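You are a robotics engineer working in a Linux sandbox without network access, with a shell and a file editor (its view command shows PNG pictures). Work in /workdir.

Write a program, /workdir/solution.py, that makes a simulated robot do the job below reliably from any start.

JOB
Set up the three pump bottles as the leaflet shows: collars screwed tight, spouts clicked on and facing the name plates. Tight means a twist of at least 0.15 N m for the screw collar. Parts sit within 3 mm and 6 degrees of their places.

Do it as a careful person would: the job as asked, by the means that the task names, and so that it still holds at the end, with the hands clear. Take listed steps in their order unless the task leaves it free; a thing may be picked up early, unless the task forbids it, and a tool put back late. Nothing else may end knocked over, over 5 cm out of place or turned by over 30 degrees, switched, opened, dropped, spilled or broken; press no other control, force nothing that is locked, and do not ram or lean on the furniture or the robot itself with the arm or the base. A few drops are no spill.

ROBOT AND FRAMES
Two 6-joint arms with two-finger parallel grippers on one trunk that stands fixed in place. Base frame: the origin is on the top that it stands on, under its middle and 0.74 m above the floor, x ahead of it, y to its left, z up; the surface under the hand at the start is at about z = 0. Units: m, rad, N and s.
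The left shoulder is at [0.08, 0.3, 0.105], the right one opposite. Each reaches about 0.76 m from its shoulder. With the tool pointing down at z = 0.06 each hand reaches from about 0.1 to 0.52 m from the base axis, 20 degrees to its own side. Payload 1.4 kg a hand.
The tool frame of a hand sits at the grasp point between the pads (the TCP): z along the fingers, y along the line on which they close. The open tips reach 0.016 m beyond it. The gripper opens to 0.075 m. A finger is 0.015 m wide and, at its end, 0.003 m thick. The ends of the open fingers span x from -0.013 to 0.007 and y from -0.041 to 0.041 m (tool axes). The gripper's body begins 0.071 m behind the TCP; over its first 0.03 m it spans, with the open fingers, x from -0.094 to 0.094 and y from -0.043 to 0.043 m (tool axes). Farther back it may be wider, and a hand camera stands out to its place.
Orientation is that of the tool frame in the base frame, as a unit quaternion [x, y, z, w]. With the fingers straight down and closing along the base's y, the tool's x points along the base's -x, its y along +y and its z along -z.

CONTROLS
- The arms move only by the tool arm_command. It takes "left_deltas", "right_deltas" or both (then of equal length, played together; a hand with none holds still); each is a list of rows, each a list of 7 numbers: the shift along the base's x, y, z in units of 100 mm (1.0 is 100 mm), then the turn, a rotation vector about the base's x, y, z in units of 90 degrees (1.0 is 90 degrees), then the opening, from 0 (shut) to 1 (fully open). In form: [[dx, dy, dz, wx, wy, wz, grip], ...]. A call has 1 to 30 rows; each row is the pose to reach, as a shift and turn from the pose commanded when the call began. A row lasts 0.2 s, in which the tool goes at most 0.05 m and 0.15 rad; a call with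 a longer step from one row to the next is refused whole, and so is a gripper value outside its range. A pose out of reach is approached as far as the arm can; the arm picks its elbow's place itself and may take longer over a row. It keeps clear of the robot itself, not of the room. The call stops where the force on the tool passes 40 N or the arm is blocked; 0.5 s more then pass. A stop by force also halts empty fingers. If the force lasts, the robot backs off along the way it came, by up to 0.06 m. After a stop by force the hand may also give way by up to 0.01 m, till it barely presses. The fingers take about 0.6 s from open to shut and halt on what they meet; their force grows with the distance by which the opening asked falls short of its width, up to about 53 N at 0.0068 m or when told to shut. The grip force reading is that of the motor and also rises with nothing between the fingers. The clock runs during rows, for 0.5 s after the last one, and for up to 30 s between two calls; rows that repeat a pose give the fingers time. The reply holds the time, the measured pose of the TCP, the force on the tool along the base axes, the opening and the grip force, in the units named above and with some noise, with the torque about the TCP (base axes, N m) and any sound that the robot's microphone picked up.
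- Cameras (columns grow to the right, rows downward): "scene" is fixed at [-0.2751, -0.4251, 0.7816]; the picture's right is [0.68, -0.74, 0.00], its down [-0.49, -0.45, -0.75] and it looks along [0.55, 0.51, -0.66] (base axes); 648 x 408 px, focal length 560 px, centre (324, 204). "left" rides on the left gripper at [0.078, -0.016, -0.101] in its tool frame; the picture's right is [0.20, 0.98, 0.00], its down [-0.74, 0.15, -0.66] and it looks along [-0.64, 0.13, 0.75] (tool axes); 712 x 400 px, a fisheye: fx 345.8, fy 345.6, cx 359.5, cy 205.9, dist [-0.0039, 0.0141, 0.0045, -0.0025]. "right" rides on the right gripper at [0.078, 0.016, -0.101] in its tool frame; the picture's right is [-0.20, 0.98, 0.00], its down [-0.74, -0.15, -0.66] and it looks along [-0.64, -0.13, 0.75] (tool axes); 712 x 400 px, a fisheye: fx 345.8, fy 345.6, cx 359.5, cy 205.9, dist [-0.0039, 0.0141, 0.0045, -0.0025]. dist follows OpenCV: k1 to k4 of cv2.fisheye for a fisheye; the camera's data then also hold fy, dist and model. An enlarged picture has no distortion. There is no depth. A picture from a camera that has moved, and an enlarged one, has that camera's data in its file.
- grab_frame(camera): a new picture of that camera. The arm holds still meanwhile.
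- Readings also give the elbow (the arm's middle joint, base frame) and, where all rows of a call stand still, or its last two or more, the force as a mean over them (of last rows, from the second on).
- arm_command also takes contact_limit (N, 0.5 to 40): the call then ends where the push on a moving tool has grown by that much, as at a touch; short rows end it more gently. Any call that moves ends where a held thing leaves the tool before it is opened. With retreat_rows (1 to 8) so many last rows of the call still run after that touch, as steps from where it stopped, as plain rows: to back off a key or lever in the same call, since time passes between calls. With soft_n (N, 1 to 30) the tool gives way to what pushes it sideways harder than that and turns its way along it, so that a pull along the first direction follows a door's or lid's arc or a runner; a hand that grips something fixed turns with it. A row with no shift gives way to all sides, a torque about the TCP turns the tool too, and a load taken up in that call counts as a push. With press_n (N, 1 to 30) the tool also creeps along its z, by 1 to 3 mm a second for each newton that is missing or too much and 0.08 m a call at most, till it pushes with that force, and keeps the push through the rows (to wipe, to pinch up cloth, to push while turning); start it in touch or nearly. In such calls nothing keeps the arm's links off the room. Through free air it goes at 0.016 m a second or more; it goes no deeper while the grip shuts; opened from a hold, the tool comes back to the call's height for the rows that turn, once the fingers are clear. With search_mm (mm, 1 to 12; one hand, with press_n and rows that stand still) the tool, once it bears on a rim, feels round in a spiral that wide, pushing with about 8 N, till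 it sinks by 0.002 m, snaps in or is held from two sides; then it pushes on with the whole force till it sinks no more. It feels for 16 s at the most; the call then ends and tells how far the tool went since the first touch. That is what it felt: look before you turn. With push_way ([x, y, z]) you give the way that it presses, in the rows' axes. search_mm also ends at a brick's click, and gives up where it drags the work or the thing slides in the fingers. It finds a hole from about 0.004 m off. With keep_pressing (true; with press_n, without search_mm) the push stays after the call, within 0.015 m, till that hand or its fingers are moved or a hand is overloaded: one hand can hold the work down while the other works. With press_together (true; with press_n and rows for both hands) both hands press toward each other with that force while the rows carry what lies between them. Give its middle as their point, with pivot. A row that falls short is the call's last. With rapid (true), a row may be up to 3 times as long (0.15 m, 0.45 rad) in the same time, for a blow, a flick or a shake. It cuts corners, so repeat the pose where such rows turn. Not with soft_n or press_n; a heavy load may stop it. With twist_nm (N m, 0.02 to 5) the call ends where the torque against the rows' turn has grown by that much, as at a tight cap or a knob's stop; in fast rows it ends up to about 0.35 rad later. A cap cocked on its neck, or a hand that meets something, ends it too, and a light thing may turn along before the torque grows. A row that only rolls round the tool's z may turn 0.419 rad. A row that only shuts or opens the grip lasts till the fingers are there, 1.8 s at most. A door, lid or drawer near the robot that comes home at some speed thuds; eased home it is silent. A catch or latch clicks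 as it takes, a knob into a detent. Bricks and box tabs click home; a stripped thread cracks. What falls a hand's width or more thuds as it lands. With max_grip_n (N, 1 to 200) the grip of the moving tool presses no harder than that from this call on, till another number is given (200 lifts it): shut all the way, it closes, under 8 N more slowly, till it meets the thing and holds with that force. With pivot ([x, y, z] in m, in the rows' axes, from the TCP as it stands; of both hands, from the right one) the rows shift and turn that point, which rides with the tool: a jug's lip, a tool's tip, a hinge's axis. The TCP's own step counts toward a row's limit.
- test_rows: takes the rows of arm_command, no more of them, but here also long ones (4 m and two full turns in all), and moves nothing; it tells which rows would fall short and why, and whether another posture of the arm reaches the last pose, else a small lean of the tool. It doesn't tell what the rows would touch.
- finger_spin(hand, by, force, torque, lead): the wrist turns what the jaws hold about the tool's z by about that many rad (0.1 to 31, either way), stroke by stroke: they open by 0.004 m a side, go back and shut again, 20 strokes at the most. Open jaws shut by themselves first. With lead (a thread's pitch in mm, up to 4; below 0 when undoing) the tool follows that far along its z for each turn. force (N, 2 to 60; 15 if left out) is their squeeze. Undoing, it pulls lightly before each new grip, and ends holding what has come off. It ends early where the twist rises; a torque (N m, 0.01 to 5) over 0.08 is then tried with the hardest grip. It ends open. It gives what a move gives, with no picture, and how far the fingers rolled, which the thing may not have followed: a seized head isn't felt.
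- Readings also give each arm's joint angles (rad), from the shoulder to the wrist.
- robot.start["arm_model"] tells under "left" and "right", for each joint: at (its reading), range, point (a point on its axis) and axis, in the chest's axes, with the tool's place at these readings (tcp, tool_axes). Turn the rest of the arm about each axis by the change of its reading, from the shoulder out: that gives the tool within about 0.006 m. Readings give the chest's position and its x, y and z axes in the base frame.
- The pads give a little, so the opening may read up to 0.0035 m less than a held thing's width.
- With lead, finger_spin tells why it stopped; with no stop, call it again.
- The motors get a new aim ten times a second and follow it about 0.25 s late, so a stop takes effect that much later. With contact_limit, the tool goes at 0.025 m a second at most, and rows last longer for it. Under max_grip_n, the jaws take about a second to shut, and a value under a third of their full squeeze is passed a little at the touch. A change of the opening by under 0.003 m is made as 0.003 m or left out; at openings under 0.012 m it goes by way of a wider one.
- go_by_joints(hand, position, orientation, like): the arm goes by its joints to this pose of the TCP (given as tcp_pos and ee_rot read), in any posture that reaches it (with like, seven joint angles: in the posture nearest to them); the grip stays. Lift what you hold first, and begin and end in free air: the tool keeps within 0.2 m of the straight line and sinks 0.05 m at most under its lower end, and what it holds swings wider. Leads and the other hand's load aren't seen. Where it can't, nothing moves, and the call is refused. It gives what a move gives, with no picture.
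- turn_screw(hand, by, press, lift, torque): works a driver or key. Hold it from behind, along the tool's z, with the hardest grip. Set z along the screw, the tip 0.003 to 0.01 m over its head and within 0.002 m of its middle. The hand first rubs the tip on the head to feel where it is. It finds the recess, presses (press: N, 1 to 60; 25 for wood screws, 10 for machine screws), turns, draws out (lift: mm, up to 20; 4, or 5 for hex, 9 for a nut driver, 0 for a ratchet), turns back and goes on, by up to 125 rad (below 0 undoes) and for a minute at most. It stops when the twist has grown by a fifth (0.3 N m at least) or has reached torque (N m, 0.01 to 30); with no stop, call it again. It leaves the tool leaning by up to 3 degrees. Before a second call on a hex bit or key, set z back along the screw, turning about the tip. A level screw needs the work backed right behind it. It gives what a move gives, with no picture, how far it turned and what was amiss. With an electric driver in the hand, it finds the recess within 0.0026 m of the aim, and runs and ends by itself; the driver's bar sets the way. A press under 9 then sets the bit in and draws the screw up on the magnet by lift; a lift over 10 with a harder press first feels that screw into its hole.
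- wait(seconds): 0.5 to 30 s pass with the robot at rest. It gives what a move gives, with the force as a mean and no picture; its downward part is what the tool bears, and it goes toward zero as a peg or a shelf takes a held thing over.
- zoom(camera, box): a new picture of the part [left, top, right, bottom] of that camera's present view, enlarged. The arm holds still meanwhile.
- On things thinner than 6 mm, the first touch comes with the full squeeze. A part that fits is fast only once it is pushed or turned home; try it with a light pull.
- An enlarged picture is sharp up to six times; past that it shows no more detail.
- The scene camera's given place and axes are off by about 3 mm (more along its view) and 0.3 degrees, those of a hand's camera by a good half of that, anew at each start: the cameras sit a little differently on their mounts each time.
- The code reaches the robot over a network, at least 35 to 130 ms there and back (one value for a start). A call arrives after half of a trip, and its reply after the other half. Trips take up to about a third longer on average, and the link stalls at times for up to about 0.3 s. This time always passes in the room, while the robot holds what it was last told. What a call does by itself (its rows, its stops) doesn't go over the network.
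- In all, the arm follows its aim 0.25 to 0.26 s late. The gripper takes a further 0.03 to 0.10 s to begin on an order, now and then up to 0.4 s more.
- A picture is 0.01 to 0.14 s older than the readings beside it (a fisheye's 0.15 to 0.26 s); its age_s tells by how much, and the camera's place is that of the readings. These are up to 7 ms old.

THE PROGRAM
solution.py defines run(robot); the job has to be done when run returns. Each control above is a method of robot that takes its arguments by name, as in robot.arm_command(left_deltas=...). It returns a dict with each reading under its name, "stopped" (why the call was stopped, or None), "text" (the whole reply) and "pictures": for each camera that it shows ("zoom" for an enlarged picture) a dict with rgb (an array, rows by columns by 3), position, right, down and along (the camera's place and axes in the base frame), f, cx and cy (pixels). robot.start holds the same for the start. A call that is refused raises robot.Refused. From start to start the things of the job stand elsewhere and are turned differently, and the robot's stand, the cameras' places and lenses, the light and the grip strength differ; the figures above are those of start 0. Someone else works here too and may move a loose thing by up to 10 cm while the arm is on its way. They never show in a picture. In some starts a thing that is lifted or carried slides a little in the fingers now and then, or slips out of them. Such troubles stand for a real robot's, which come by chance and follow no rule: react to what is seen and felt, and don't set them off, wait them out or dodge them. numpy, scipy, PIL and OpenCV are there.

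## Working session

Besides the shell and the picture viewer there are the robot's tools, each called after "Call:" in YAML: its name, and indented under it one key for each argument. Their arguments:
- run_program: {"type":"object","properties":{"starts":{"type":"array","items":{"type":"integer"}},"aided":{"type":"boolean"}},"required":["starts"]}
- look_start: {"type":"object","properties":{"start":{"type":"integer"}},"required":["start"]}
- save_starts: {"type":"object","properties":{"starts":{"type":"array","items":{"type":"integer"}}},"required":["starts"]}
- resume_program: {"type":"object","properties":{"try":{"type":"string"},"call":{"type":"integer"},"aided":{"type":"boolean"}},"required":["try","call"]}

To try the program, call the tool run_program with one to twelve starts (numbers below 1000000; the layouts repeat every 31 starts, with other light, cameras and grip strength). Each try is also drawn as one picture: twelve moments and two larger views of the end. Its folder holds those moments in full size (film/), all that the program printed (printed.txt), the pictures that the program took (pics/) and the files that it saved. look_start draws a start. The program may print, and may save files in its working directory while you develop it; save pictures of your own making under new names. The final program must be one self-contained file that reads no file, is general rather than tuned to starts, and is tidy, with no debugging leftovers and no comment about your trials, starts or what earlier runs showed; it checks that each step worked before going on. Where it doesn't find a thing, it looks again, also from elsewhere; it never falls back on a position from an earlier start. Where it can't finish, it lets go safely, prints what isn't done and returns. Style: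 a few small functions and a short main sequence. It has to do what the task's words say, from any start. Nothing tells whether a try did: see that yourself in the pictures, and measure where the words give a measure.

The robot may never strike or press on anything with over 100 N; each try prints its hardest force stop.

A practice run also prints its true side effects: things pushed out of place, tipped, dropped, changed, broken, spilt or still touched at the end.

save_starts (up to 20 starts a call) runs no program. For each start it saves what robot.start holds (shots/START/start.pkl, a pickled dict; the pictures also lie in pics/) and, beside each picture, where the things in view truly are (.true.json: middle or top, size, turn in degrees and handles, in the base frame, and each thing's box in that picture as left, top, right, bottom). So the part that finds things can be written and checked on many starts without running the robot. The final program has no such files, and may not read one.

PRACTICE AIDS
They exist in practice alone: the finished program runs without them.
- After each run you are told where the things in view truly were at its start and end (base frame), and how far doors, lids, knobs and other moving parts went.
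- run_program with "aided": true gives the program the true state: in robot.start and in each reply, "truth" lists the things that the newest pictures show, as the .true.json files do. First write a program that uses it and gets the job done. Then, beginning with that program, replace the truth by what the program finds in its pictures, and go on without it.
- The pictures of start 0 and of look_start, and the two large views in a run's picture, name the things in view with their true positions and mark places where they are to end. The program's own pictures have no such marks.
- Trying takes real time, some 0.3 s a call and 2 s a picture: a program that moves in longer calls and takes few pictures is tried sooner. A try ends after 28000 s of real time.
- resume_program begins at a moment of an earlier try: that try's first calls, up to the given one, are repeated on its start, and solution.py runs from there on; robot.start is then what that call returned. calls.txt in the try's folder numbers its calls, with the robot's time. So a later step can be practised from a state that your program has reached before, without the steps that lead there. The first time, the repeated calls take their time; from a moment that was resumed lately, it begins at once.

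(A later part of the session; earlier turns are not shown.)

Call:
run_program:
  starts: [209,190,191,192,193,194,195,196,197,198,199,200]

```text
start 209: the program ran to its end; ended at 1588 s after 792 calls; force stops 0; side effects: none; picture: runs/059_start209/film.png
truly, at the start (base frame, m): blue square bottle middle [0.207, -0.067, 0.052], turned 124.0 degrees; white pump middle [0.458, 0.307, 0.072], turned 78.0 degrees; blue name plate middle [0.382, 0.25, 0.024], turned -102.0 degrees; cream square bottle middle [0.346, -0.205, 0.052], turned 51.0 degrees; white pump middle [0.397, 0.32, 0.072], turned 78.0 degrees; cream name plate middle [0.322, 0.263, 0.024], turned -102.0 degrees; red square bottle middle [0.122, -0.061, 0.052], turned 128.0 degrees; white pump middle [0.337, 0.333, 0.072], turned 78.0 degrees; red name plate middle [0.443, 0.237, 0.024], turned -102.0 degrees; screw collar middle [0.152, 0.192, 0.008], turned 39.0 degrees; pump spout middle [0.252, 0.112, 0.011], turned 9.0 degrees; screw collar middle [0.444, 0.126, 0.008], turned 28.0 degrees; pump spout middle [0.287, -0.094, 0.011], turned 75.0 degrees; screw collar middle [0.133, 0.076, 0.008], turned 53.0 degrees; pump spout middle [0.443, 0.037, 0.011], turned -79.0 degrees; drying rack middle [0.388, 0.279, 0.049], turned 78.0 degrees
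truly, at the end (base frame, m): blue square bottle middle [0.354, 0.135, 0.06], turned 178.0 degrees; white pump middle [0.354, -0.016, 0.086], turned 43.0 degrees; blue name plate middle [0.304, 0.135, 0.038], turned -90.0 degrees; cream square bottle middle [0.354, 0.06, 0.06], turned 178.0 degrees; white pump middle [0.354, 0.06, 0.086], turned 40.0 degrees; cream name plate middle [0.303, 0.061, 0.038], turned -90.0 degrees; red square bottle middle [0.354, -0.015, 0.06], turned 178.0 degrees; white pump middle [0.354, 0.135, 0.086], turned 54.0 degrees; red name plate middle [0.303, -0.014, 0.038], turned -90.0 degrees; screw collar middle [0.354, 0.135, 0.109], turned 25.0 degrees; pump spout middle [0.34, -0.016, 0.149], turned -90.0 degrees; screw collar middle [0.354, -0.015, 0.109], turned 64.0 degrees; pump spout middle [0.34, 0.135, 0.149], turned -91.0 degrees; screw collar middle [0.354, 0.06, 0.109], turned 126.0 degrees; pump spout middle [0.339, 0.06, 0.149], turned -89.0 degrees; large hair roller middle [0.235, 0.545, 0.031], turned 90.0 degrees
Trouble: the name plate leans
The three pump bottles are set up.

start 190: the program ran to its end; ended at 1524 s after 768 calls; force stops 0; side effects: none; picture: runs/059_start190/film.png
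truly, at the start (base frame, m): blue square bottle middle [0.229, -0.178, 0.052], turned -55.0 degrees; white pump middle [0.433, 0.229, 0.072], turned 82.0 degrees; blue name plate middle [0.362, 0.166, 0.024], turned -98.0 degrees; cream square bottle middle [0.312, -0.345, 0.052], turned 10.0 degrees; white pump middle [0.372, 0.238, 0.072], turned 82.0 degrees; cream name plate middle [0.3, 0.175, 0.024], turned -98.0 degrees; red square bottle middle [0.133, -0.018, 0.052], turned -89.0 degrees; white pump middle [0.312, 0.246, 0.072], turned 82.0 degrees; red name plate middle [0.423, 0.157, 0.024], turned -98.0 degrees; screw collar middle [0.12, 0.166, 0.008], turned 175.0 degrees; pump spout middle [0.414, -0.207, 0.011], turned 160.0 degrees; screw collar middle [0.157, -0.092, 0.008], turned 72.0 degrees; pump spout middle [0.472, -0.13, 0.011], turned 120.0 degrees; screw collar middle [0.47, 0.027, 0.008], turned -13.0 degrees; pump spout middle [0.237, -0.096, 0.011], turned 29.0 degrees; medium hair roller middle [0.363, 0.311, 0.031], turned 90.0 degrees
truly, at the end (base frame, m): blue square bottle middle [0.353, 0.035, 0.06], turned -1.0 degrees; white pump middle [0.355, -0.115, 0.086], turned 66.0 degrees; blue name plate middle [0.303, 0.035, 0.038], turned -90.0 degrees; cream square bottle middle [0.354, -0.04, 0.06], turned 178.0 degrees; white pump middle [0.354, -0.04, 0.086], turned 41.0 degrees; cream name plate middle [0.303, -0.04, 0.038], turned -90.0 degrees; red square bottle middle [0.354, -0.115, 0.06], turned -92.0 degrees; white pump middle [0.353, 0.034, 0.086], turned 49.0 degrees; red name plate middle [0.303, -0.116, 0.038], turned -90.0 degrees; screw collar middle [0.353, 0.035, 0.109], turned 122.0 degrees; pump spout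 middle [0.34, -0.041, 0.149], turned -89.0 degrees; screw collar middle [0.354, -0.115, 0.109], turned 50.0 degrees; pump spout middle [0.339, 0.034, 0.149], turned -91.0 degrees; screw collar middle [0.354, -0.04, 0.109], turned -42.0 degrees; pump spout middle [0.34, -0.116, 0.149], turned -89.0 degrees; large hair roller middle [0.235, 0.445, 0.031], turned 90.0 degrees
The three pump bottles are set up.

start 191: the program ran to its end; ended at 1320 s after 686 calls; force stops 0; side effects: none; picture: runs/059_start191/film.png
truly, at the start (base frame, m): blue square bottle middle [0.164, -0.251, 0.052], turned 66.0 degrees; white pump middle [0.471, 0.145, 0.072], turned 85.0 degrees; blue name plate middle [0.402, 0.079, 0.024], turned -95.0 degrees; cream square bottle middle [0.468, -0.083, 0.052], turned -117.0 degrees; white pump middle [0.409, 0.151, 0.072], turned 85.0 degrees; cream name plate middle [0.341, 0.085, 0.024], turned -95.0 degrees; red square bottle middle [0.458, -0.218, 0.052], turned -107.0 degrees; white pump middle [0.347, 0.156, 0.072], turned 85.0 degrees; red name plate middle [0.464, 0.073, 0.024], turned -95.0 degrees; screw collar middle [0.155, -0.021, 0.008], turned -62.0 degrees; pump spout middle [0.245, -0.084, 0.011], turned -158.0 degrees; screw collar middle [0.19, 0.13, 0.008], turned 48.0 degrees; pump spout middle [0.421, -0.352, 0.011], turned -46.0 degrees; screw collar middle [0.224, -0.009, 0.008], turned 136.0 degrees; pump spout middle [0.169, -0.129, 0.011], turned 113.0 degrees; small hair roller middle [0.363, 0.278, 0.031], turned 90.0 degrees
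truly, at the end (base frame, m): blue square bottle middle [0.354, -0.065, 0.06], turned 88.0 degrees; white pump middle [0.355, -0.215, 0.086], turned 61.0 degrees; blue name plate middle [0.303, -0.065, 0.038], turned -91.0 degrees; cream square bottle middle [0.354, -0.14, 0.06], turned -92.0 degrees; white pump middle [0.354, -0.14, 0.086], turned 12.0 degrees; cream name plate middle [0.303, -0.139, 0.038], turned -91.0 degrees; red square bottle middle [0.354, -0.215, 0.06], turned 178.0 degrees; white pump middle [0.354, -0.066, 0.086], turned 87.0 degrees; red name plate middle [0.304, -0.214, 0.038], turned -90.0 degrees; screw collar middle [0.354, -0.215, 0.109], turned -115.0 degrees; pump spout middle [0.34, -0.066, 0.149], turned -89.0 degrees; screw collar middle [0.354, -0.065, 0.109], turned 6.0 degrees; pump spout middle [0.34, -0.216, 0.149], turned -89.0 degrees; screw collar middle [0.354, -0.14, 0.109], turned 96.0 degrees; pump spout middle [0.34, -0.14, 0.149], turned -92.0 degrees; toy duck middle [0.21, -0.62, 0.021], turned -60.0 degrees
The three pump bottles are set up.

start 192: the program ran to its end; ended at 1587 s after 829 calls; force stops 0; side effects: none; picture: runs/059_start192/film.png
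truly, at the start (base frame, m): blue square bottle middle [0.247, -0.003, 0.052], turned -2.0 degrees; white pump middle [0.399, 0.329, 0.072], turned 84.0 degrees; blue name plate middle [0.329, 0.264, 0.024], turned -96.0 degrees; cream square bottle middle [0.166, -0.147, 0.052], turned -39.0 degrees; white pump middle [0.337, 0.336, 0.072], turned 84.0 degrees; cream name plate middle [0.268, 0.271, 0.024], turned -96.0 degrees; red square bottle middle [0.455, 0.035, 0.052], turned -34.0 degrees; white pump middle [0.276, 0.343, 0.072], turned 84.0 degrees; red name plate middle [0.391, 0.258, 0.024], turned -96.0 degrees; screw collar middle [0.434, 0.127, 0.008], turned 124.0 degrees; pump spout middle [0.179, 0.102, 0.011], turned 115.0 degrees; screw collar middle [0.249, 0.085, 0.008], turned -26.0 degrees; pump spout middle [0.453, -0.103, 0.011], turned 4.0 degrees; screw collar middle [0.177, 0.274, 0.008], turned 107.0 degrees; pump spout middle [0.341, -0.173, 0.011], turned 73.0 degrees; drying rack middle [0.333, 0.294, 0.049], turned 84.0 degrees
truly, at the end (base frame, m): blue square bottle middle [0.354, 0.135, 0.06], turned -2.0 degrees; white pump middle [0.354, -0.014, 0.086], turned 37.0 degrees; blue name plate middle [0.303, 0.136, 0.038], turned -91.0 degrees; cream square bottle middle [0.354, 0.06, 0.06], turned -92.0 degrees; white pump middle [0.354, 0.059, 0.086], turned 72.0 degrees; cream name plate middle [0.303, 0.061, 0.038], turned -91.0 degrees; red square bottle middle [0.354, -0.015, 0.06], turned -92.0 degrees; white pump middle [0.354, 0.135, 0.086], turned 28.0 degrees; red name plate middle [0.304, -0.014, 0.038], turned -90.0 degrees; screw collar middle [0.354, -0.015, 0.109], turned -119.0 degrees; pump spout middle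 [0.34, 0.135, 0.149], turned -91.0 degrees; screw collar middle [0.354, 0.06, 0.109], turned -101.0 degrees; pump spout middle [0.34, -0.014, 0.149], turned -90.0 degrees; screw collar middle [0.354, 0.135, 0.109], turned 27.0 degrees; pump spout middle [0.34, 0.059, 0.149], turned -90.0 degrees; large hair roller middle [0.235, 0.545, 0.031], turned 90.0 degrees
Trouble: the spout is not where it was
Trouble: the name plate leans
The three pump bottles are set up.

start 193: the program ran to its end; ended at 2233 s after 973 calls; force stops 0; side effects: none; picture: runs/059_start193/film.png
truly, at the start (base frame, m): blue square bottle middle [0.175, -0.174, 0.052], turned 12.0 degrees; white pump middle [0.42, 0.214, 0.072], turned 93.0 degrees; blue name plate middle [0.361, 0.139, 0.024], turned -87.0 degrees; cream square bottle middle [0.451, -0.023, 0.052], turned 163.0 degrees; white pump middle [0.358, 0.211, 0.072], turned 93.0 degrees; cream name plate middle [0.299, 0.136, 0.024], turned -87.0 degrees; red square bottle middle [0.289, -0.33, 0.052], turned 94.0 degrees; white pump middle [0.296, 0.208, 0.072], turned 93.0 degrees; red name plate middle [0.423, 0.142, 0.024], turned -87.0 degrees; screw collar middle [0.131, -0.015, 0.008], turned 103.0 degrees; pump spout middle [0.158, 0.184, 0.011], turned 120.0 degrees; screw collar middle [0.127, 0.062, 0.008], turned -85.0 degrees; pump spout middle [0.235, -0.08, 0.011], turned 124.0 degrees; screw collar middle [0.487, 0.118, 0.008], turned -75.0 degrees; pump spout middle [0.352, -0.238, 0.011], turned 23.0 degrees; medium hair roller middle [0.363, 0.311, 0.031], turned 90.0 degrees
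truly, at the end (base frame, m): blue square bottle middle [0.354, 0.035, 0.06], turned -92.0 degrees; white pump middle [0.354, -0.114, 0.086], turned 40.0 degrees; blue name plate middle [0.362, 0.139, 0.024], turned -88.0 degrees; cream square bottle middle [0.354, -0.04, 0.06], turned 178.0 degrees; white pump middle [0.355, -0.04, 0.086], turned 53.0 degrees; cream name plate middle [0.26, -0.034, 0.002], turned -138.0 degrees; red square bottle middle [0.354, -0.115, 0.06], turned 178.0 degrees; red name plate middle [0.424, 0.142, 0.024], turned -88.0 degrees; screw collar middle [0.354, -0.04, 0.109], turned 102.0 degrees; pump spout middle [0.339, 0.035, 0.149], turned -89.0 degrees; screw collar middle [0.354, 0.035, 0.109], turned -104.0 degrees; pump spout middle [0.34, -0.04, 0.149], turned -91.0 degrees; screw collar middle [0.354, -0.115, 0.109], turned -137.0 degrees; pump spout middle [0.34, -0.114, 0.149], turned -90.0 degrees; toy duck middle [0.21, -0.52, 0.021], turned -60.0 degrees; orange bath cup middle [0.125, -0.525, 0.017], turned 90.0 degrees
Trouble: the name plate is not where it was
Trouble: found no name plate
Trouble: found no name plate
Trouble: found no name plate
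Trouble: found no name plate
Trouble: found no name plate
Trouble: found no name plate
Trouble: found no name plate
Giving up: found no name plate
Not done: name plate (blue), name plate (cream), name plate (red)

start 194: the program ran to its end; ended at 1633 s after 774 calls; force stops 0; side effects: none; picture: runs/059_start194/film.png
truly, at the start (base frame, m): blue square bottle middle [0.171, -0.176, 0.052], turned 4.0 degrees; white pump middle [0.478, 0.316, 0.072], turned 96.0 degrees; blue name plate middle [0.424, 0.238, 0.024], turned -84.0 degrees; cream square bottle middle [0.434, 0.08, 0.052], turned -106.0 degrees; white pump middle [0.416, 0.309, 0.072], turned 96.0 degrees; cream name plate middle [0.362, 0.232, 0.024], turned -84.0 degrees; red square bottle middle [0.232, -0.049, 0.052], turned 76.0 degrees; white pump middle [0.355, 0.303, 0.072], turned 96.0 degrees; red name plate middle [0.485, 0.244, 0.024], turned -84.0 degrees; screw collar middle [0.176, 0.057, 0.008], turned 144.0 degrees; pump spout middle [0.401, -0.095, 0.011], turned -87.0 degrees; screw collar middle [0.276, 0.251, 0.008], turned 3.0 degrees; pump spout middle [0.24, 0.061, 0.011], turned 150.0 degrees; screw collar middle [0.175, 0.19, 0.008], turned -22.0 degrees; pump spout middle [0.258, -0.164, 0.011], turned 104.0 degrees; drying rack middle [0.421, 0.267, 0.049], turned 96.0 degrees
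truly, at the end (base frame, m): blue square bottle middle [0.354, 0.135, 0.06], turned -2.0 degrees; white pump middle [0.354, -0.015, 0.086], turned 40.0 degrees; blue name plate middle [0.303, 0.136, 0.038], turned -91.0 degrees; cream square bottle middle [0.354, 0.06, 0.06], turned 178.0 degrees; white pump middle [0.354, 0.06, 0.086], turned 60.0 degrees; cream name plate middle [0.303, 0.061, 0.038], turned -91.0 degrees; red square bottle middle [0.354, -0.015, 0.06], turned -2.0 degrees; white pump middle [0.354, 0.135, 0.086], turned 48.0 degrees; red name plate middle [0.303, -0.014, 0.038], turned -90.0 degrees; screw collar middle [0.354, -0.015, 0.109], turned 72.0 degrees; pump spout middle [0.339, -0.015, 0.149], turned -89.0 degrees; screw collar middle [0.354, 0.06, 0.109], turned -91.0 degrees; pump spout middle [0.34, 0.135, 0.149], turned -91.0 degrees; screw collar middle [0.354, 0.135, 0.109], turned 44.0 degrees; pump spout middle [0.339, 0.06, 0.149], turned -90.0 degrees; large hair roller middle [0.235, 0.545, 0.031], turned 90.0 degrees
Trouble: the collar is not where it was
The three pump bottles are set up.

start 195: the program ran to its end; ended at 1629 s after 782 calls; force stops 0; side effects: none; picture: runs/059_start195/film.png
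truly, at the start (base frame, m): blue square bottle middle [0.379, -0.218, 0.052], turned -112.0 degrees; white pump middle [0.395, 0.267, 0.072], turned 78.0 degrees; blue name plate middle [0.319, 0.21, 0.024], turned -102.0 degrees; cream square bottle middle [0.116, -0.123, 0.052], turned 82.0 degrees; white pump middle [0.334, 0.28, 0.072], turned 78.0 degrees; cream name plate middle [0.258, 0.223, 0.024], turned -102.0 degrees; red square bottle middle [0.248, -0.29, 0.052], turned 120.0 degrees; white pump middle [0.273, 0.293, 0.072], turned 78.0 degrees; red name plate middle [0.379, 0.197, 0.024], turned -102.0 degrees; screw collar middle [0.149, 0.218, 0.008], turned -123.0 degrees; pump spout middle [0.186, -0.102, 0.011], turned 25.0 degrees; screw collar middle [0.027, 0.114, 0.008], turned -3.0 degrees; pump spout middle [0.42, 0.093, 0.011], turned 103.0 degrees; screw collar middle [0.125, 0.092, 0.008], turned 69.0 degrees; pump spout middle [0.407, -0.029, 0.011], turned 117.0 degrees; drying rack middle [0.325, 0.239, 0.049], turned 78.0 degrees
truly, at the end (base frame, m): blue square bottle middle [0.304, 0.085, 0.06], turned -92.0 degrees; white pump middle [0.303, -0.065, 0.086], turned 27.0 degrees; blue name plate middle [0.253, 0.085, 0.038], turned -91.0 degrees; cream square bottle middle [0.304, 0.01, 0.06], turned 88.0 degrees; cream name plate middle [0.253, 0.011, 0.038], turned -90.0 degrees; red square bottle middle [0.304, -0.065, 0.06], turned 88.0 degrees; white pump middle [0.304, 0.085, 0.086], turned 47.0 degrees; red name plate middle [0.253, -0.065, 0.038], turned -91.0 degrees; screw collar middle [0.304, -0.065, 0.109], turned 121.0 degrees; pump spout middle [0.289, -0.065, 0.149], turned -90.0 degrees; screw collar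 middle [0.304, 0.085, 0.109], turned 156.0 degrees; pump spout middle [0.29, 0.01, 0.149], turned -90.0 degrees; screw collar middle [0.304, 0.01, 0.109], turned 109.0 degrees; pump spout middle [0.289, 0.085, 0.149], turned -89.0 degrees; large hair roller middle [0.185, 0.495, 0.031], turned 90.0 degrees; red bath cup middle [0.2, -0.57, 0.017], turned 90.0 degrees
The three pump bottles are set up.

start 196: the program ran to its end; ended at 1299 s after 682 calls; force stops 0; side effects: none; picture: runs/059_start196/film.png
truly, at the start (base frame, m): blue square bottle middle [0.461, -0.348, 0.052], turned 152.0 degrees; white pump middle [0.42, 0.16, 0.072], turned 72.0 degrees; blue name plate middle [0.339, 0.11, 0.024], turned -108.0 degrees; cream square bottle middle [0.053, -0.114, 0.052], turned 126.0 degrees; white pump middle [0.361, 0.179, 0.072], turned 72.0 degrees; cream name plate middle [0.28, 0.129, 0.024], turned -108.0 degrees; red square bottle middle [0.31, -0.265, 0.052], turned -45.0 degrees; white pump middle [0.302, 0.198, 0.072], turned 72.0 degrees; red name plate middle [0.398, 0.091, 0.024], turned -108.0 degrees; screw collar middle [0.177, -0.075, 0.008], turned -91.0 degrees; pump spout middle [0.201, -0.26, 0.011], turned -118.0 degrees; screw collar middle [0.227, -0.019, 0.008], turned -98.0 degrees; pump spout middle [0.355, -0.354, 0.011], turned 11.0 degrees; screw collar middle [0.112, 0.059, 0.008], turned -79.0 degrees; pump spout middle [0.447, -0.204, 0.011], turned 6.0 degrees; medium hair roller middle [0.363, 0.261, 0.031], turned 90.0 degrees
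truly, at the end (base frame, m): blue square bottle middle [0.354, -0.016, 0.06], turned -90.0 degrees; white pump middle [0.354, -0.165, 0.086], turned 28.0 degrees; blue name plate middle [0.303, -0.016, 0.038], turned -91.0 degrees; cream square bottle middle [0.354, -0.09, 0.06], turned 179.0 degrees; white pump middle [0.354, -0.091, 0.086], turned 42.0 degrees; cream name plate middle [0.303, -0.089, 0.038], turned -89.0 degrees; red square bottle middle [0.354, -0.165, 0.06], turned 178.0 degrees; white pump middle [0.355, -0.016, 0.086], turned 28.0 degrees; red name plate middle [0.303, -0.165, 0.038], turned -89.0 degrees; screw collar middle [0.354, -0.165, 0.109], turned -102.0 degrees; pump spout middle [0.339, -0.165, 0.149], turned -90.0 degrees; screw collar middle [0.354, -0.09, 0.109], turned -126.0 degrees; pump spout middle [0.34, -0.016, 0.149], turned -90.0 degrees; screw collar middle [0.354, -0.016, 0.109], turned -59.0 degrees; pump spout middle [0.34, -0.091, 0.149], turned -89.0 degrees; toy duck middle [0.21, -0.57, 0.021], turned -60.0 degrees
The three pump bottles are set up.

start 197: the program ran to its end; ended at 1529 s after 746 calls; force stops 0; side effects: none; picture: runs/059_start197/film.png
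truly, at the start (base frame, m): blue square bottle middle [0.444, -0.386, 0.052], turned 35.0 degrees; white pump middle [0.46, 0.137, 0.072], turned 104.0 degrees; blue name plate middle [0.418, 0.052, 0.024], turned -76.0 degrees; cream square bottle middle [0.291, -0.318, 0.052], turned 149.0 degrees; white pump middle [0.4, 0.122, 0.072], turned 104.0 degrees; cream name plate middle [0.358, 0.037, 0.024], turned -76.0 degrees; red square bottle middle [0.121, -0.133, 0.052], turned -1.0 degrees; white pump middle [0.34, 0.106, 0.072], turned 104.0 degrees; red name plate middle [0.478, 0.067, 0.024], turned -76.0 degrees; screw collar middle [0.182, 0.157, 0.008], turned 5.0 degrees; pump spout middle [0.162, -0.326, 0.011], turned -112.0 degrees; screw collar middle [0.21, -0.019, 0.008], turned 174.0 degrees; pump spout middle [0.365, -0.4, 0.011], turned 26.0 degrees; screw collar middle [0.204, 0.053, 0.008], turned -148.0 degrees; pump spout middle [0.467, -0.191, 0.011], turned -95.0 degrees; small hair roller middle [0.363, 0.278, 0.031], turned 90.0 degrees
truly, at the end (base frame, m): blue square bottle middle [0.354, -0.065, 0.06], turned 178.0 degrees; white pump middle [0.354, -0.14, 0.086], turned 87.0 degrees; blue name plate middle [0.303, -0.064, 0.038], turned -90.0 degrees; cream square bottle middle [0.354, -0.14, 0.06], turned 178.0 degrees; white pump middle [0.354, -0.065, 0.086], turned 106.0 degrees; cream name plate middle [0.303, -0.139, 0.038], turned -89.0 degrees; red square bottle middle [0.354, -0.215, 0.06], turned -92.0 degrees; white pump middle [0.354, -0.216, 0.086], turned 85.0 degrees; red name plate middle [0.303, -0.214, 0.038], turned -89.0 degrees; screw collar middle [0.354, -0.065, 0.109], turned -36.0 degrees;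 pump spout middle [0.339, -0.065, 0.149], turned -91.0 degrees; screw collar middle [0.354, -0.215, 0.109], turned 150.0 degrees; pump spout middle [0.34, -0.137, 0.149], turned -102.0 degrees; screw collar middle [0.354, -0.14, 0.109], turned 128.0 degrees; pump spout middle [0.34, -0.216, 0.149], turned -90.0 degrees; toy duck middle [0.21, -0.62, 0.021], turned -60.0 degrees
The three pump bottles are set up.

start 198: the program ran to its end; ended at 1474 s after 767 calls; force stops 0; side effects: none; picture: runs/059_start198/film.png
truly, at the start (base frame, m): blue square bottle middle [0.228, -0.173, 0.052], turned 178.0 degrees; white pump middle [0.367, 0.275, 0.072], turned 90.0 degrees; blue name plate middle [0.305, 0.203, 0.024], turned -90.0 degrees; cream square bottle middle [0.175, -0.044, 0.052], turned -55.0 degrees; white pump middle [0.305, 0.275, 0.072], turned 90.0 degrees; cream name plate middle [0.243, 0.203, 0.024], turned -90.0 degrees; red square bottle middle [0.094, -0.092, 0.052], turned -81.0 degrees; red name plate middle [0.367, 0.203, 0.024], turned -90.0 degrees; screw collar middle [0.43, 0.046, 0.008], turned 95.0 degrees; pump spout middle [0.405, -0.081, 0.011], turned -16.0 degrees; screw collar middle [0.373, 0.118, 0.008], turned 6.0 degrees; pump spout middle [0.143, 0.186, 0.011], turned -114.0 degrees; screw collar middle [0.192, 0.036, 0.008], turned 94.0 degrees; pump spout middle [0.278, -0.305, 0.011], turned 83.0 degrees; medium hair roller middle [0.415, 0.361, 0.015], turned 90.0 degrees; drying rack middle [0.305, 0.232, 0.049], turned 90.0 degrees
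truly, at the end (base frame, m): blue square bottle middle [0.304, 0.085, 0.06], turned 178.0 degrees; white pump middle [0.304, -0.065, 0.086], turned 72.0 degrees; blue name plate middle [0.254, 0.085, 0.038], turned -90.0 degrees; cream square bottle middle [0.304, 0.01, 0.06], turned -91.0 degrees; white pump middle [0.303, 0.085, 0.086], turned 41.0 degrees; cream name plate middle [0.253, 0.011, 0.038], turned -92.0 degrees; red square bottle middle [0.304, -0.065, 0.06], turned -92.0 degrees; white pump middle [0.304, 0.009, 0.086], turned -6.0 degrees; red name plate middle [0.253, -0.064, 0.038], turned -90.0 degrees; screw collar middle [0.304, 0.01, 0.109], turned 108.0 degrees; screw collar middle [0.304, -0.065, 0.109], turned 142.0 degrees; pump spout middle [0.289, 0.085, 0.149], turned -89.0 degrees; screw collar middle [0.304, 0.085, 0.109], turned 145.0 degrees; pump spout middle [0.29, 0.009, 0.149], turned -89.0 degrees; medium hair roller middle [0.249, 0.428, 0.031], turned 90.0 degrees; teal bath cup middle [0.25, -0.475, 0.017], turned 90.0 degrees
Trouble: the collar does not get tight
The three pump bottles are set up.

start 199: the program ran to its end; ended at 1854 s after 991 calls; force stops 0; side effects: none; picture: runs/059_start199/film.png
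truly, at the start (base frame, m): blue square bottle middle [0.279, -0.657, 0.052], turned -161.0 degrees; white pump middle [0.44, -0.083, 0.072], turned 95.0 degrees; blue name plate middle [0.384, -0.16, 0.024], turned -85.0 degrees; cream square bottle middle [0.464, -0.401, 0.052], turned -121.0 degrees; white pump middle [0.378, -0.088, 0.072], turned 95.0 degrees; cream name plate middle [0.322, -0.165, 0.024], turned -85.0 degrees; red square bottle middle [0.411, -0.573, 0.052], turned -171.0 degrees; white pump middle [0.316, -0.093, 0.072], turned 95.0 degrees; red name plate middle [0.446, -0.155, 0.024], turned -85.0 degrees; screw collar middle [0.184, -0.128, 0.008], turned -103.0 degrees; pump spout middle [0.141, -0.471, 0.011], turned 76.0 degrees; screw collar middle [0.114, -0.192, 0.008], turned 32.0 degrees; pump spout middle [0.133, -0.012, 0.011], turned -99.0 degrees; screw collar middle [0.469, -0.326, 0.008], turned -105.0 degrees; pump spout middle [0.154, -0.294, 0.011], turned -99.0 degrees; roller heater middle [0.335, 0.33, 0.045], turned -90.0 degrees
truly, at the end (base frame, m): blue square bottle middle [0.354, -0.265, 0.06], turned -91.0 degrees; white pump middle [0.353, -0.415, 0.086], turned 36.0 degrees; blue name plate middle [0.454, -0.242, 0.002], turned 102.0 degrees; cream square bottle middle [0.354, -0.34, 0.06], turned -92.0 degrees; white pump middle [0.354, -0.34, 0.086], turned 72.0 degrees; cream name plate middle [0.303, -0.34, 0.038], turned -90.0 degrees; red square bottle middle [0.354, -0.415, 0.06], turned 178.0 degrees; white pump middle [0.354, -0.266, 0.086], turned 69.0 degrees; red name plate middle [0.446, -0.155, 0.024], turned -86.0 degrees; screw collar middle [0.354, -0.34, 0.109], turned 166.0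 degrees; pump spout middle [0.339, -0.416, 0.149], turned -86.0 degrees; screw collar middle [0.354, -0.415, 0.109], turned 113.0 degrees; pump spout middle [0.34, -0.341, 0.149], turned -89.0 degrees; screw collar middle [0.354, -0.265, 0.109], turned -38.0 degrees; pump spout middle [0.339, -0.266, 0.149], turned -89.0 degrees; bottle caddy middle [0.34, -0.34, 0.017], turned -91.0 degrees
Trouble: the spout does not face its name plate
Trouble: the name plate does not go down
Trouble: out of reach
Trouble: the name plate is out of reach
Trouble: the name plate is out of reach
Trouble: the name plate is out of reach
Trouble: the name plate is out of reach
Trouble: the name plate is out of reach
Trouble: the name plate is out of reach
Giving up: the name plate is out of reach
Trouble: out of reach
Trouble: out of reach
Trouble: out of reach
Trouble: out of reach
Trouble: out of reach
Trouble: out of reach
Trouble: out of reach
Trouble: out of reach
Not done: name plate (blue), name plate (red)

start 200: the program ran to its end; ended at 1432 s after 748 calls; force stops 0; side effects: none; picture: runs/059_start200/film.png
truly, at the start (base frame, m): blue square bottle middle [0.158, 0.169, 0.052], turned -60.0 degrees; white pump middle [0.414, 0.337, 0.072], turned 87.0 degrees; blue name plate middle [0.348, 0.268, 0.024], turned -93.0 degrees; cream square bottle middle [0.19, -0.125, 0.052], turned 135.0 degrees; white pump middle [0.352, 0.34, 0.072], turned 87.0 degrees; cream name plate middle [0.287, 0.271, 0.024], turned -93.0 degrees; red square bottle middle [0.165, 0.051, 0.052], turned -91.0 degrees; white pump middle [0.29, 0.343, 0.072], turned 87.0 degrees; red name plate middle [0.41, 0.265, 0.024], turned -93.0 degrees; screw collar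 middle [0.231, 0.09, 0.008], turned 113.0 degrees; pump spout middle [0.213, -0.028, 0.011], turned -142.0 degrees; screw collar middle [0.131, -0.043, 0.008], turned 118.0 degrees; pump spout middle [0.336, -0.165, 0.011], turned -67.0 degrees; screw collar middle [0.478, 0.091, 0.008], turned -161.0 degrees; pump spout middle [0.415, -0.112, 0.011], turned -30.0 degrees; drying rack middle [0.35, 0.297, 0.049], turned 87.0 degrees
truly, at the end (base frame, m): blue square bottle middle [0.354, 0.135, 0.06], turned -92.0 degrees; white pump middle [0.354, -0.015, 0.086], turned 26.0 degrees; blue name plate middle [0.304, 0.135, 0.038], turned -90.0 degrees; cream square bottle middle [0.354, 0.06, 0.06], turned 88.0 degrees; white pump middle [0.354, 0.06, 0.086], turned 57.0 degrees; cream name plate middle [0.303, 0.059, 0.038], turned -90.0 degrees; red square bottle middle [0.354, -0.015, 0.06], turned 178.0 degrees; red name plate middle [0.303, -0.015, 0.038], turned -91.0 degrees; screw collar middle [0.354, 0.135, 0.109], turned 130.0 degrees; pump spout middle [0.339, 0.135, 0.149], turned -91.0 degrees; screw collar middle [0.354, 0.06, 0.109], turned 116.0 degrees; pump spout middle [0.34, -0.015, 0.149], turned -90.0 degrees; screw collar middle [0.354, -0.015, 0.109], turned -146.0 degrees; pump spout middle [0.34, 0.06, 0.149], turned -90.0 degrees; large hair roller middle [0.235, 0.545, 0.031], turned 90.0 degrees; small hair roller middle [0.235, 0.478, 0.031], turned 90.0 degrees
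The three pump bottles are set up.
```

```bash
cd /workdir; cat pm.py; for s in 193 197 199; do echo $s; ls runs/059_start$s/pics | grep png | tail -2; awk '{t=$2; if (t-p>12) printf "%s:%d ", $1, t-p; p=t}' runs/059_start$s/calls.txt; echo; done; python3 - <<'PY'
import glob, json, re
for s in 193,197,199:
    calls=[l.split() for l in open(f'runs/059_start{s}/calls.txt')]
    pc=[int(c[0]) for c in calls if c[3] in('zoom','grab_frame')]
    fs=sorted(glob.glob(f'runs/059_start{s}/pics/*.json'))
    print(s,len(pc),len(fs),fs[-1])
PY
```

```text
"""pm.py RUN first last [step] : montage of an unaided run's pictures by call number"""
import cv2, numpy as np, sys, glob, os, json
run, a, b = sys.argv[1], int(sys.argv[2]), int(sys.argv[3]); kind = sys.argv[4] if len(sys.argv) > 4 else 'z'; h = int(sys.argv[5]) if len(sys.argv) > 5 else 160
d = f'/workdir/runs/{run}'
pics = [f for f in sorted(glob.glob(d + '/pics/*.png'), key=lambda f: int(os.path.basename(f).split('_')[0])) if not os.path.basename(f).startswith('000')]
calls = [int(l.split()[0]) for l in open(d + '/calls.txt') if l.split()[-1] in ('zoom', 'grab_frame')]
ims = []
for n, f in list(zip(calls[::-1], pics[::-1]))[::-1]:
    if a <= n <= b:
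        i = cv2.imread(f); k = 'w' if 'zoom' not in f else 'z' if i.shape[0] == i.shape[1] else 's'
        if k in kind: ims.append(cv2.putText(cv2.resize(i, None, fx=h / i.shape[0], fy=h / i.shape[0], interpolation=cv2.INTER_AREA), str(n), (3, 14), 0, .5, (0, 255, 255), 1))
rows, W = [[]], 1440
for i in ims:
    if sum(x.shape[1] for x in rows[-1]) + i.shape[1] > W: rows.append([])
    rows[-1].append(i)
cv2.imwrite('/tmp/a.png', np.vstack([np.pad(np.hstack(r), ((0, 0), (0, W - sum(x.shape[1] for x in r)), (0, 0))) for r in rows]))
193
996_left.png
999_scene.png
178:12 524:35 
197
802_zoom.png
804_zoom.png
201:14 534:35 590:33 
199
991_zoom.png
998_zoom.png
690:34 743:33 
193 386 389 runs/059_start193/pics/999_scene.json
197 307 310 runs/059_start197/pics/804_zoom.json
199 396 399 runs/059_start199/pics/998_zoom.json
```

```bash
cd /workdir && python3 pm.py 059_start193 585 680 zs 130; cp /tmp/a.png /tmp/a193.png; python3 pm.py 059_start197 490 640 z 130; cp /tmp/a.png /tmp/a197.png;  python3 pm.py 059_start199 880 991 zs 130; cp /tmp/a.png /tmp/a199.png
```

```text
(no output)
```

View /tmp/a193.png

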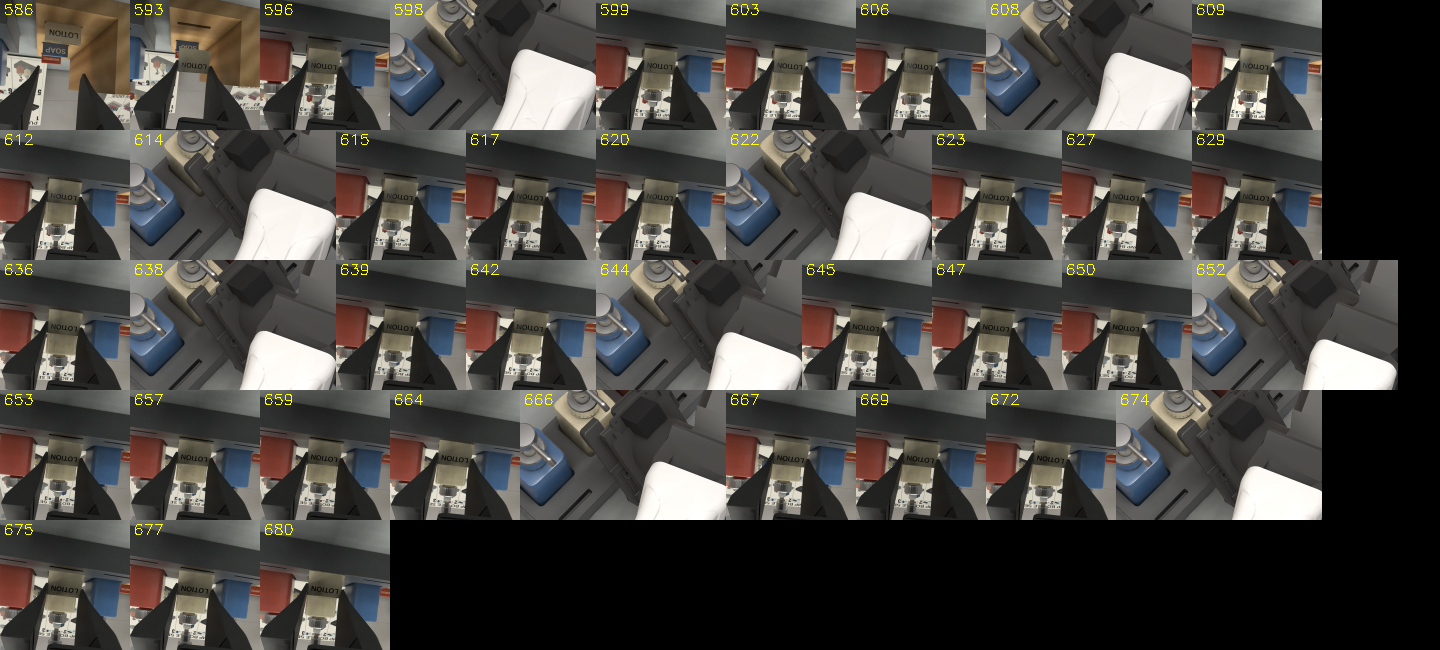

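View /tmp/a197.png

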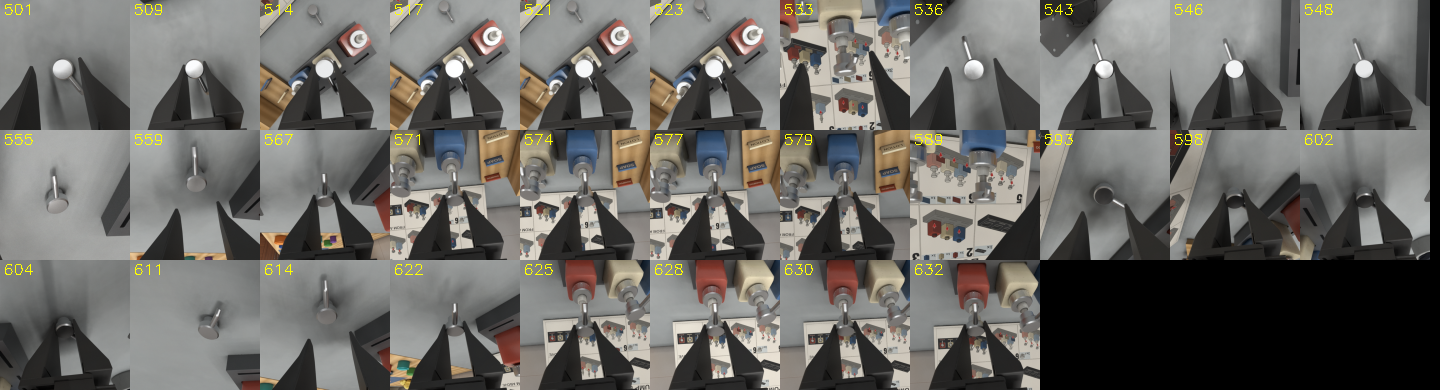

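View /tmp/a199.png

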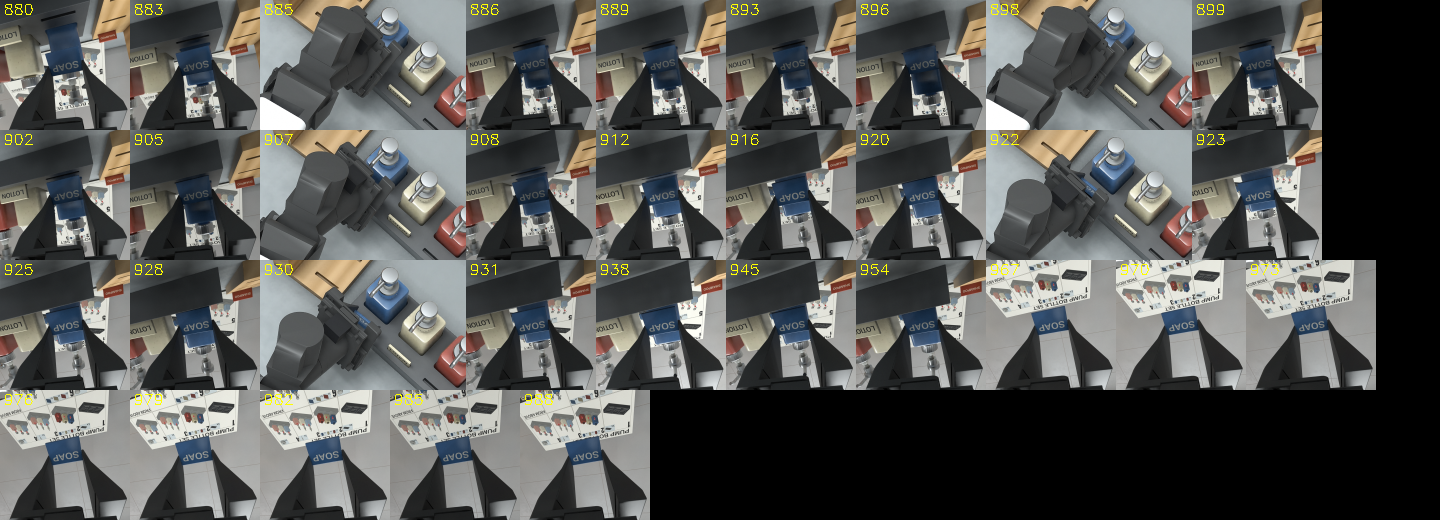

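```bash
cd /workdir && cat > pl.py <<'PY'
"""pl.py RUN height crop calls… : chosen pictures of an unaided run"""
import cv2, numpy as np, sys, glob, os
run, h, crop = sys.argv[1], int(sys.argv[2]), float(sys.argv[3]); d = f'/workdir/runs/{run}'
pics = [f for f in sorted(glob.glob(d + '/pics/*.png'), key=lambda f: int(os.path.basename(f).split('_')[0])) if not os.path.basename(f).startswith('000')]
calls = [int(l.split()[0]) for l in open(d + '/calls.txt') if l.split()[-1] in ('zoom', 'grab_frame')]
m = dict(zip(calls[::-1], pics[::-1])); ims = []
for n in map(int, sys.argv[4:]):
    n = min(m, key=lambda k: abs(k - n) + 1.5 * ('zoom' not in m[k])); i = cv2.imread(m[n]); a, b = int(i.shape[0] * crop), int(i.shape[1] * crop); i = i[a:i.shape[0] - a, b:i.shape[1] - b]
    i = (255 * (i / 255.) ** .6).astype(np.uint8)
    ims.append(cv2.putText(cv2.resize(i, None, fx=h / i.shape[0], fy=h / i.shape[0], interpolation=cv2.INTER_AREA), str(n), (3, 14), 0, .5, (0, 255, 255), 1))
rows, W = [[]], 1440
for i in ims:
    if sum(x.shape[1] for x in rows[-1]) + i.shape[1] > W: rows.append([])
    rows[-1].append(i)
cv2.imwrite('/tmp/a.png', np.vstack([np.pad(np.hstack(r), ((0, 0), (0, W - sum(x.shape[1] for x in r)), (0, 0))) for r in rows]))
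PY
python3 pl.py 059_start193 240 .25 593 596 599 603 606 612 620 636 642 650 664 672 680 686 690 694 698 702; cp /tmp/a.png /tmp/a193.png; python3 pl.py 059_start199 240 .25 877 880 883 886 893 896 905 912 916 920 928 954; cp /tmp/a.png /tmp/a199.png; python3 pl.py 059_start197 280 .15 501 509 523 528 533; cp /tmp/a.png /tmp/a197.png; sed -n '678,704p' runs/059_start193/calls.txt | awk '{printf "%s:%s ", $1, substr($4,1,1)}'
```

```text
678:a 679:a 680:z 681:a 682:z 683:z 684:a 685:a 686:a 687:z 688:a 689:a 690:z 691:a 692:z 693:z 694:a 695:a 696:a 697:z 698:a 699:a 700:a 701:z 702:a 703:a 704:z 
```

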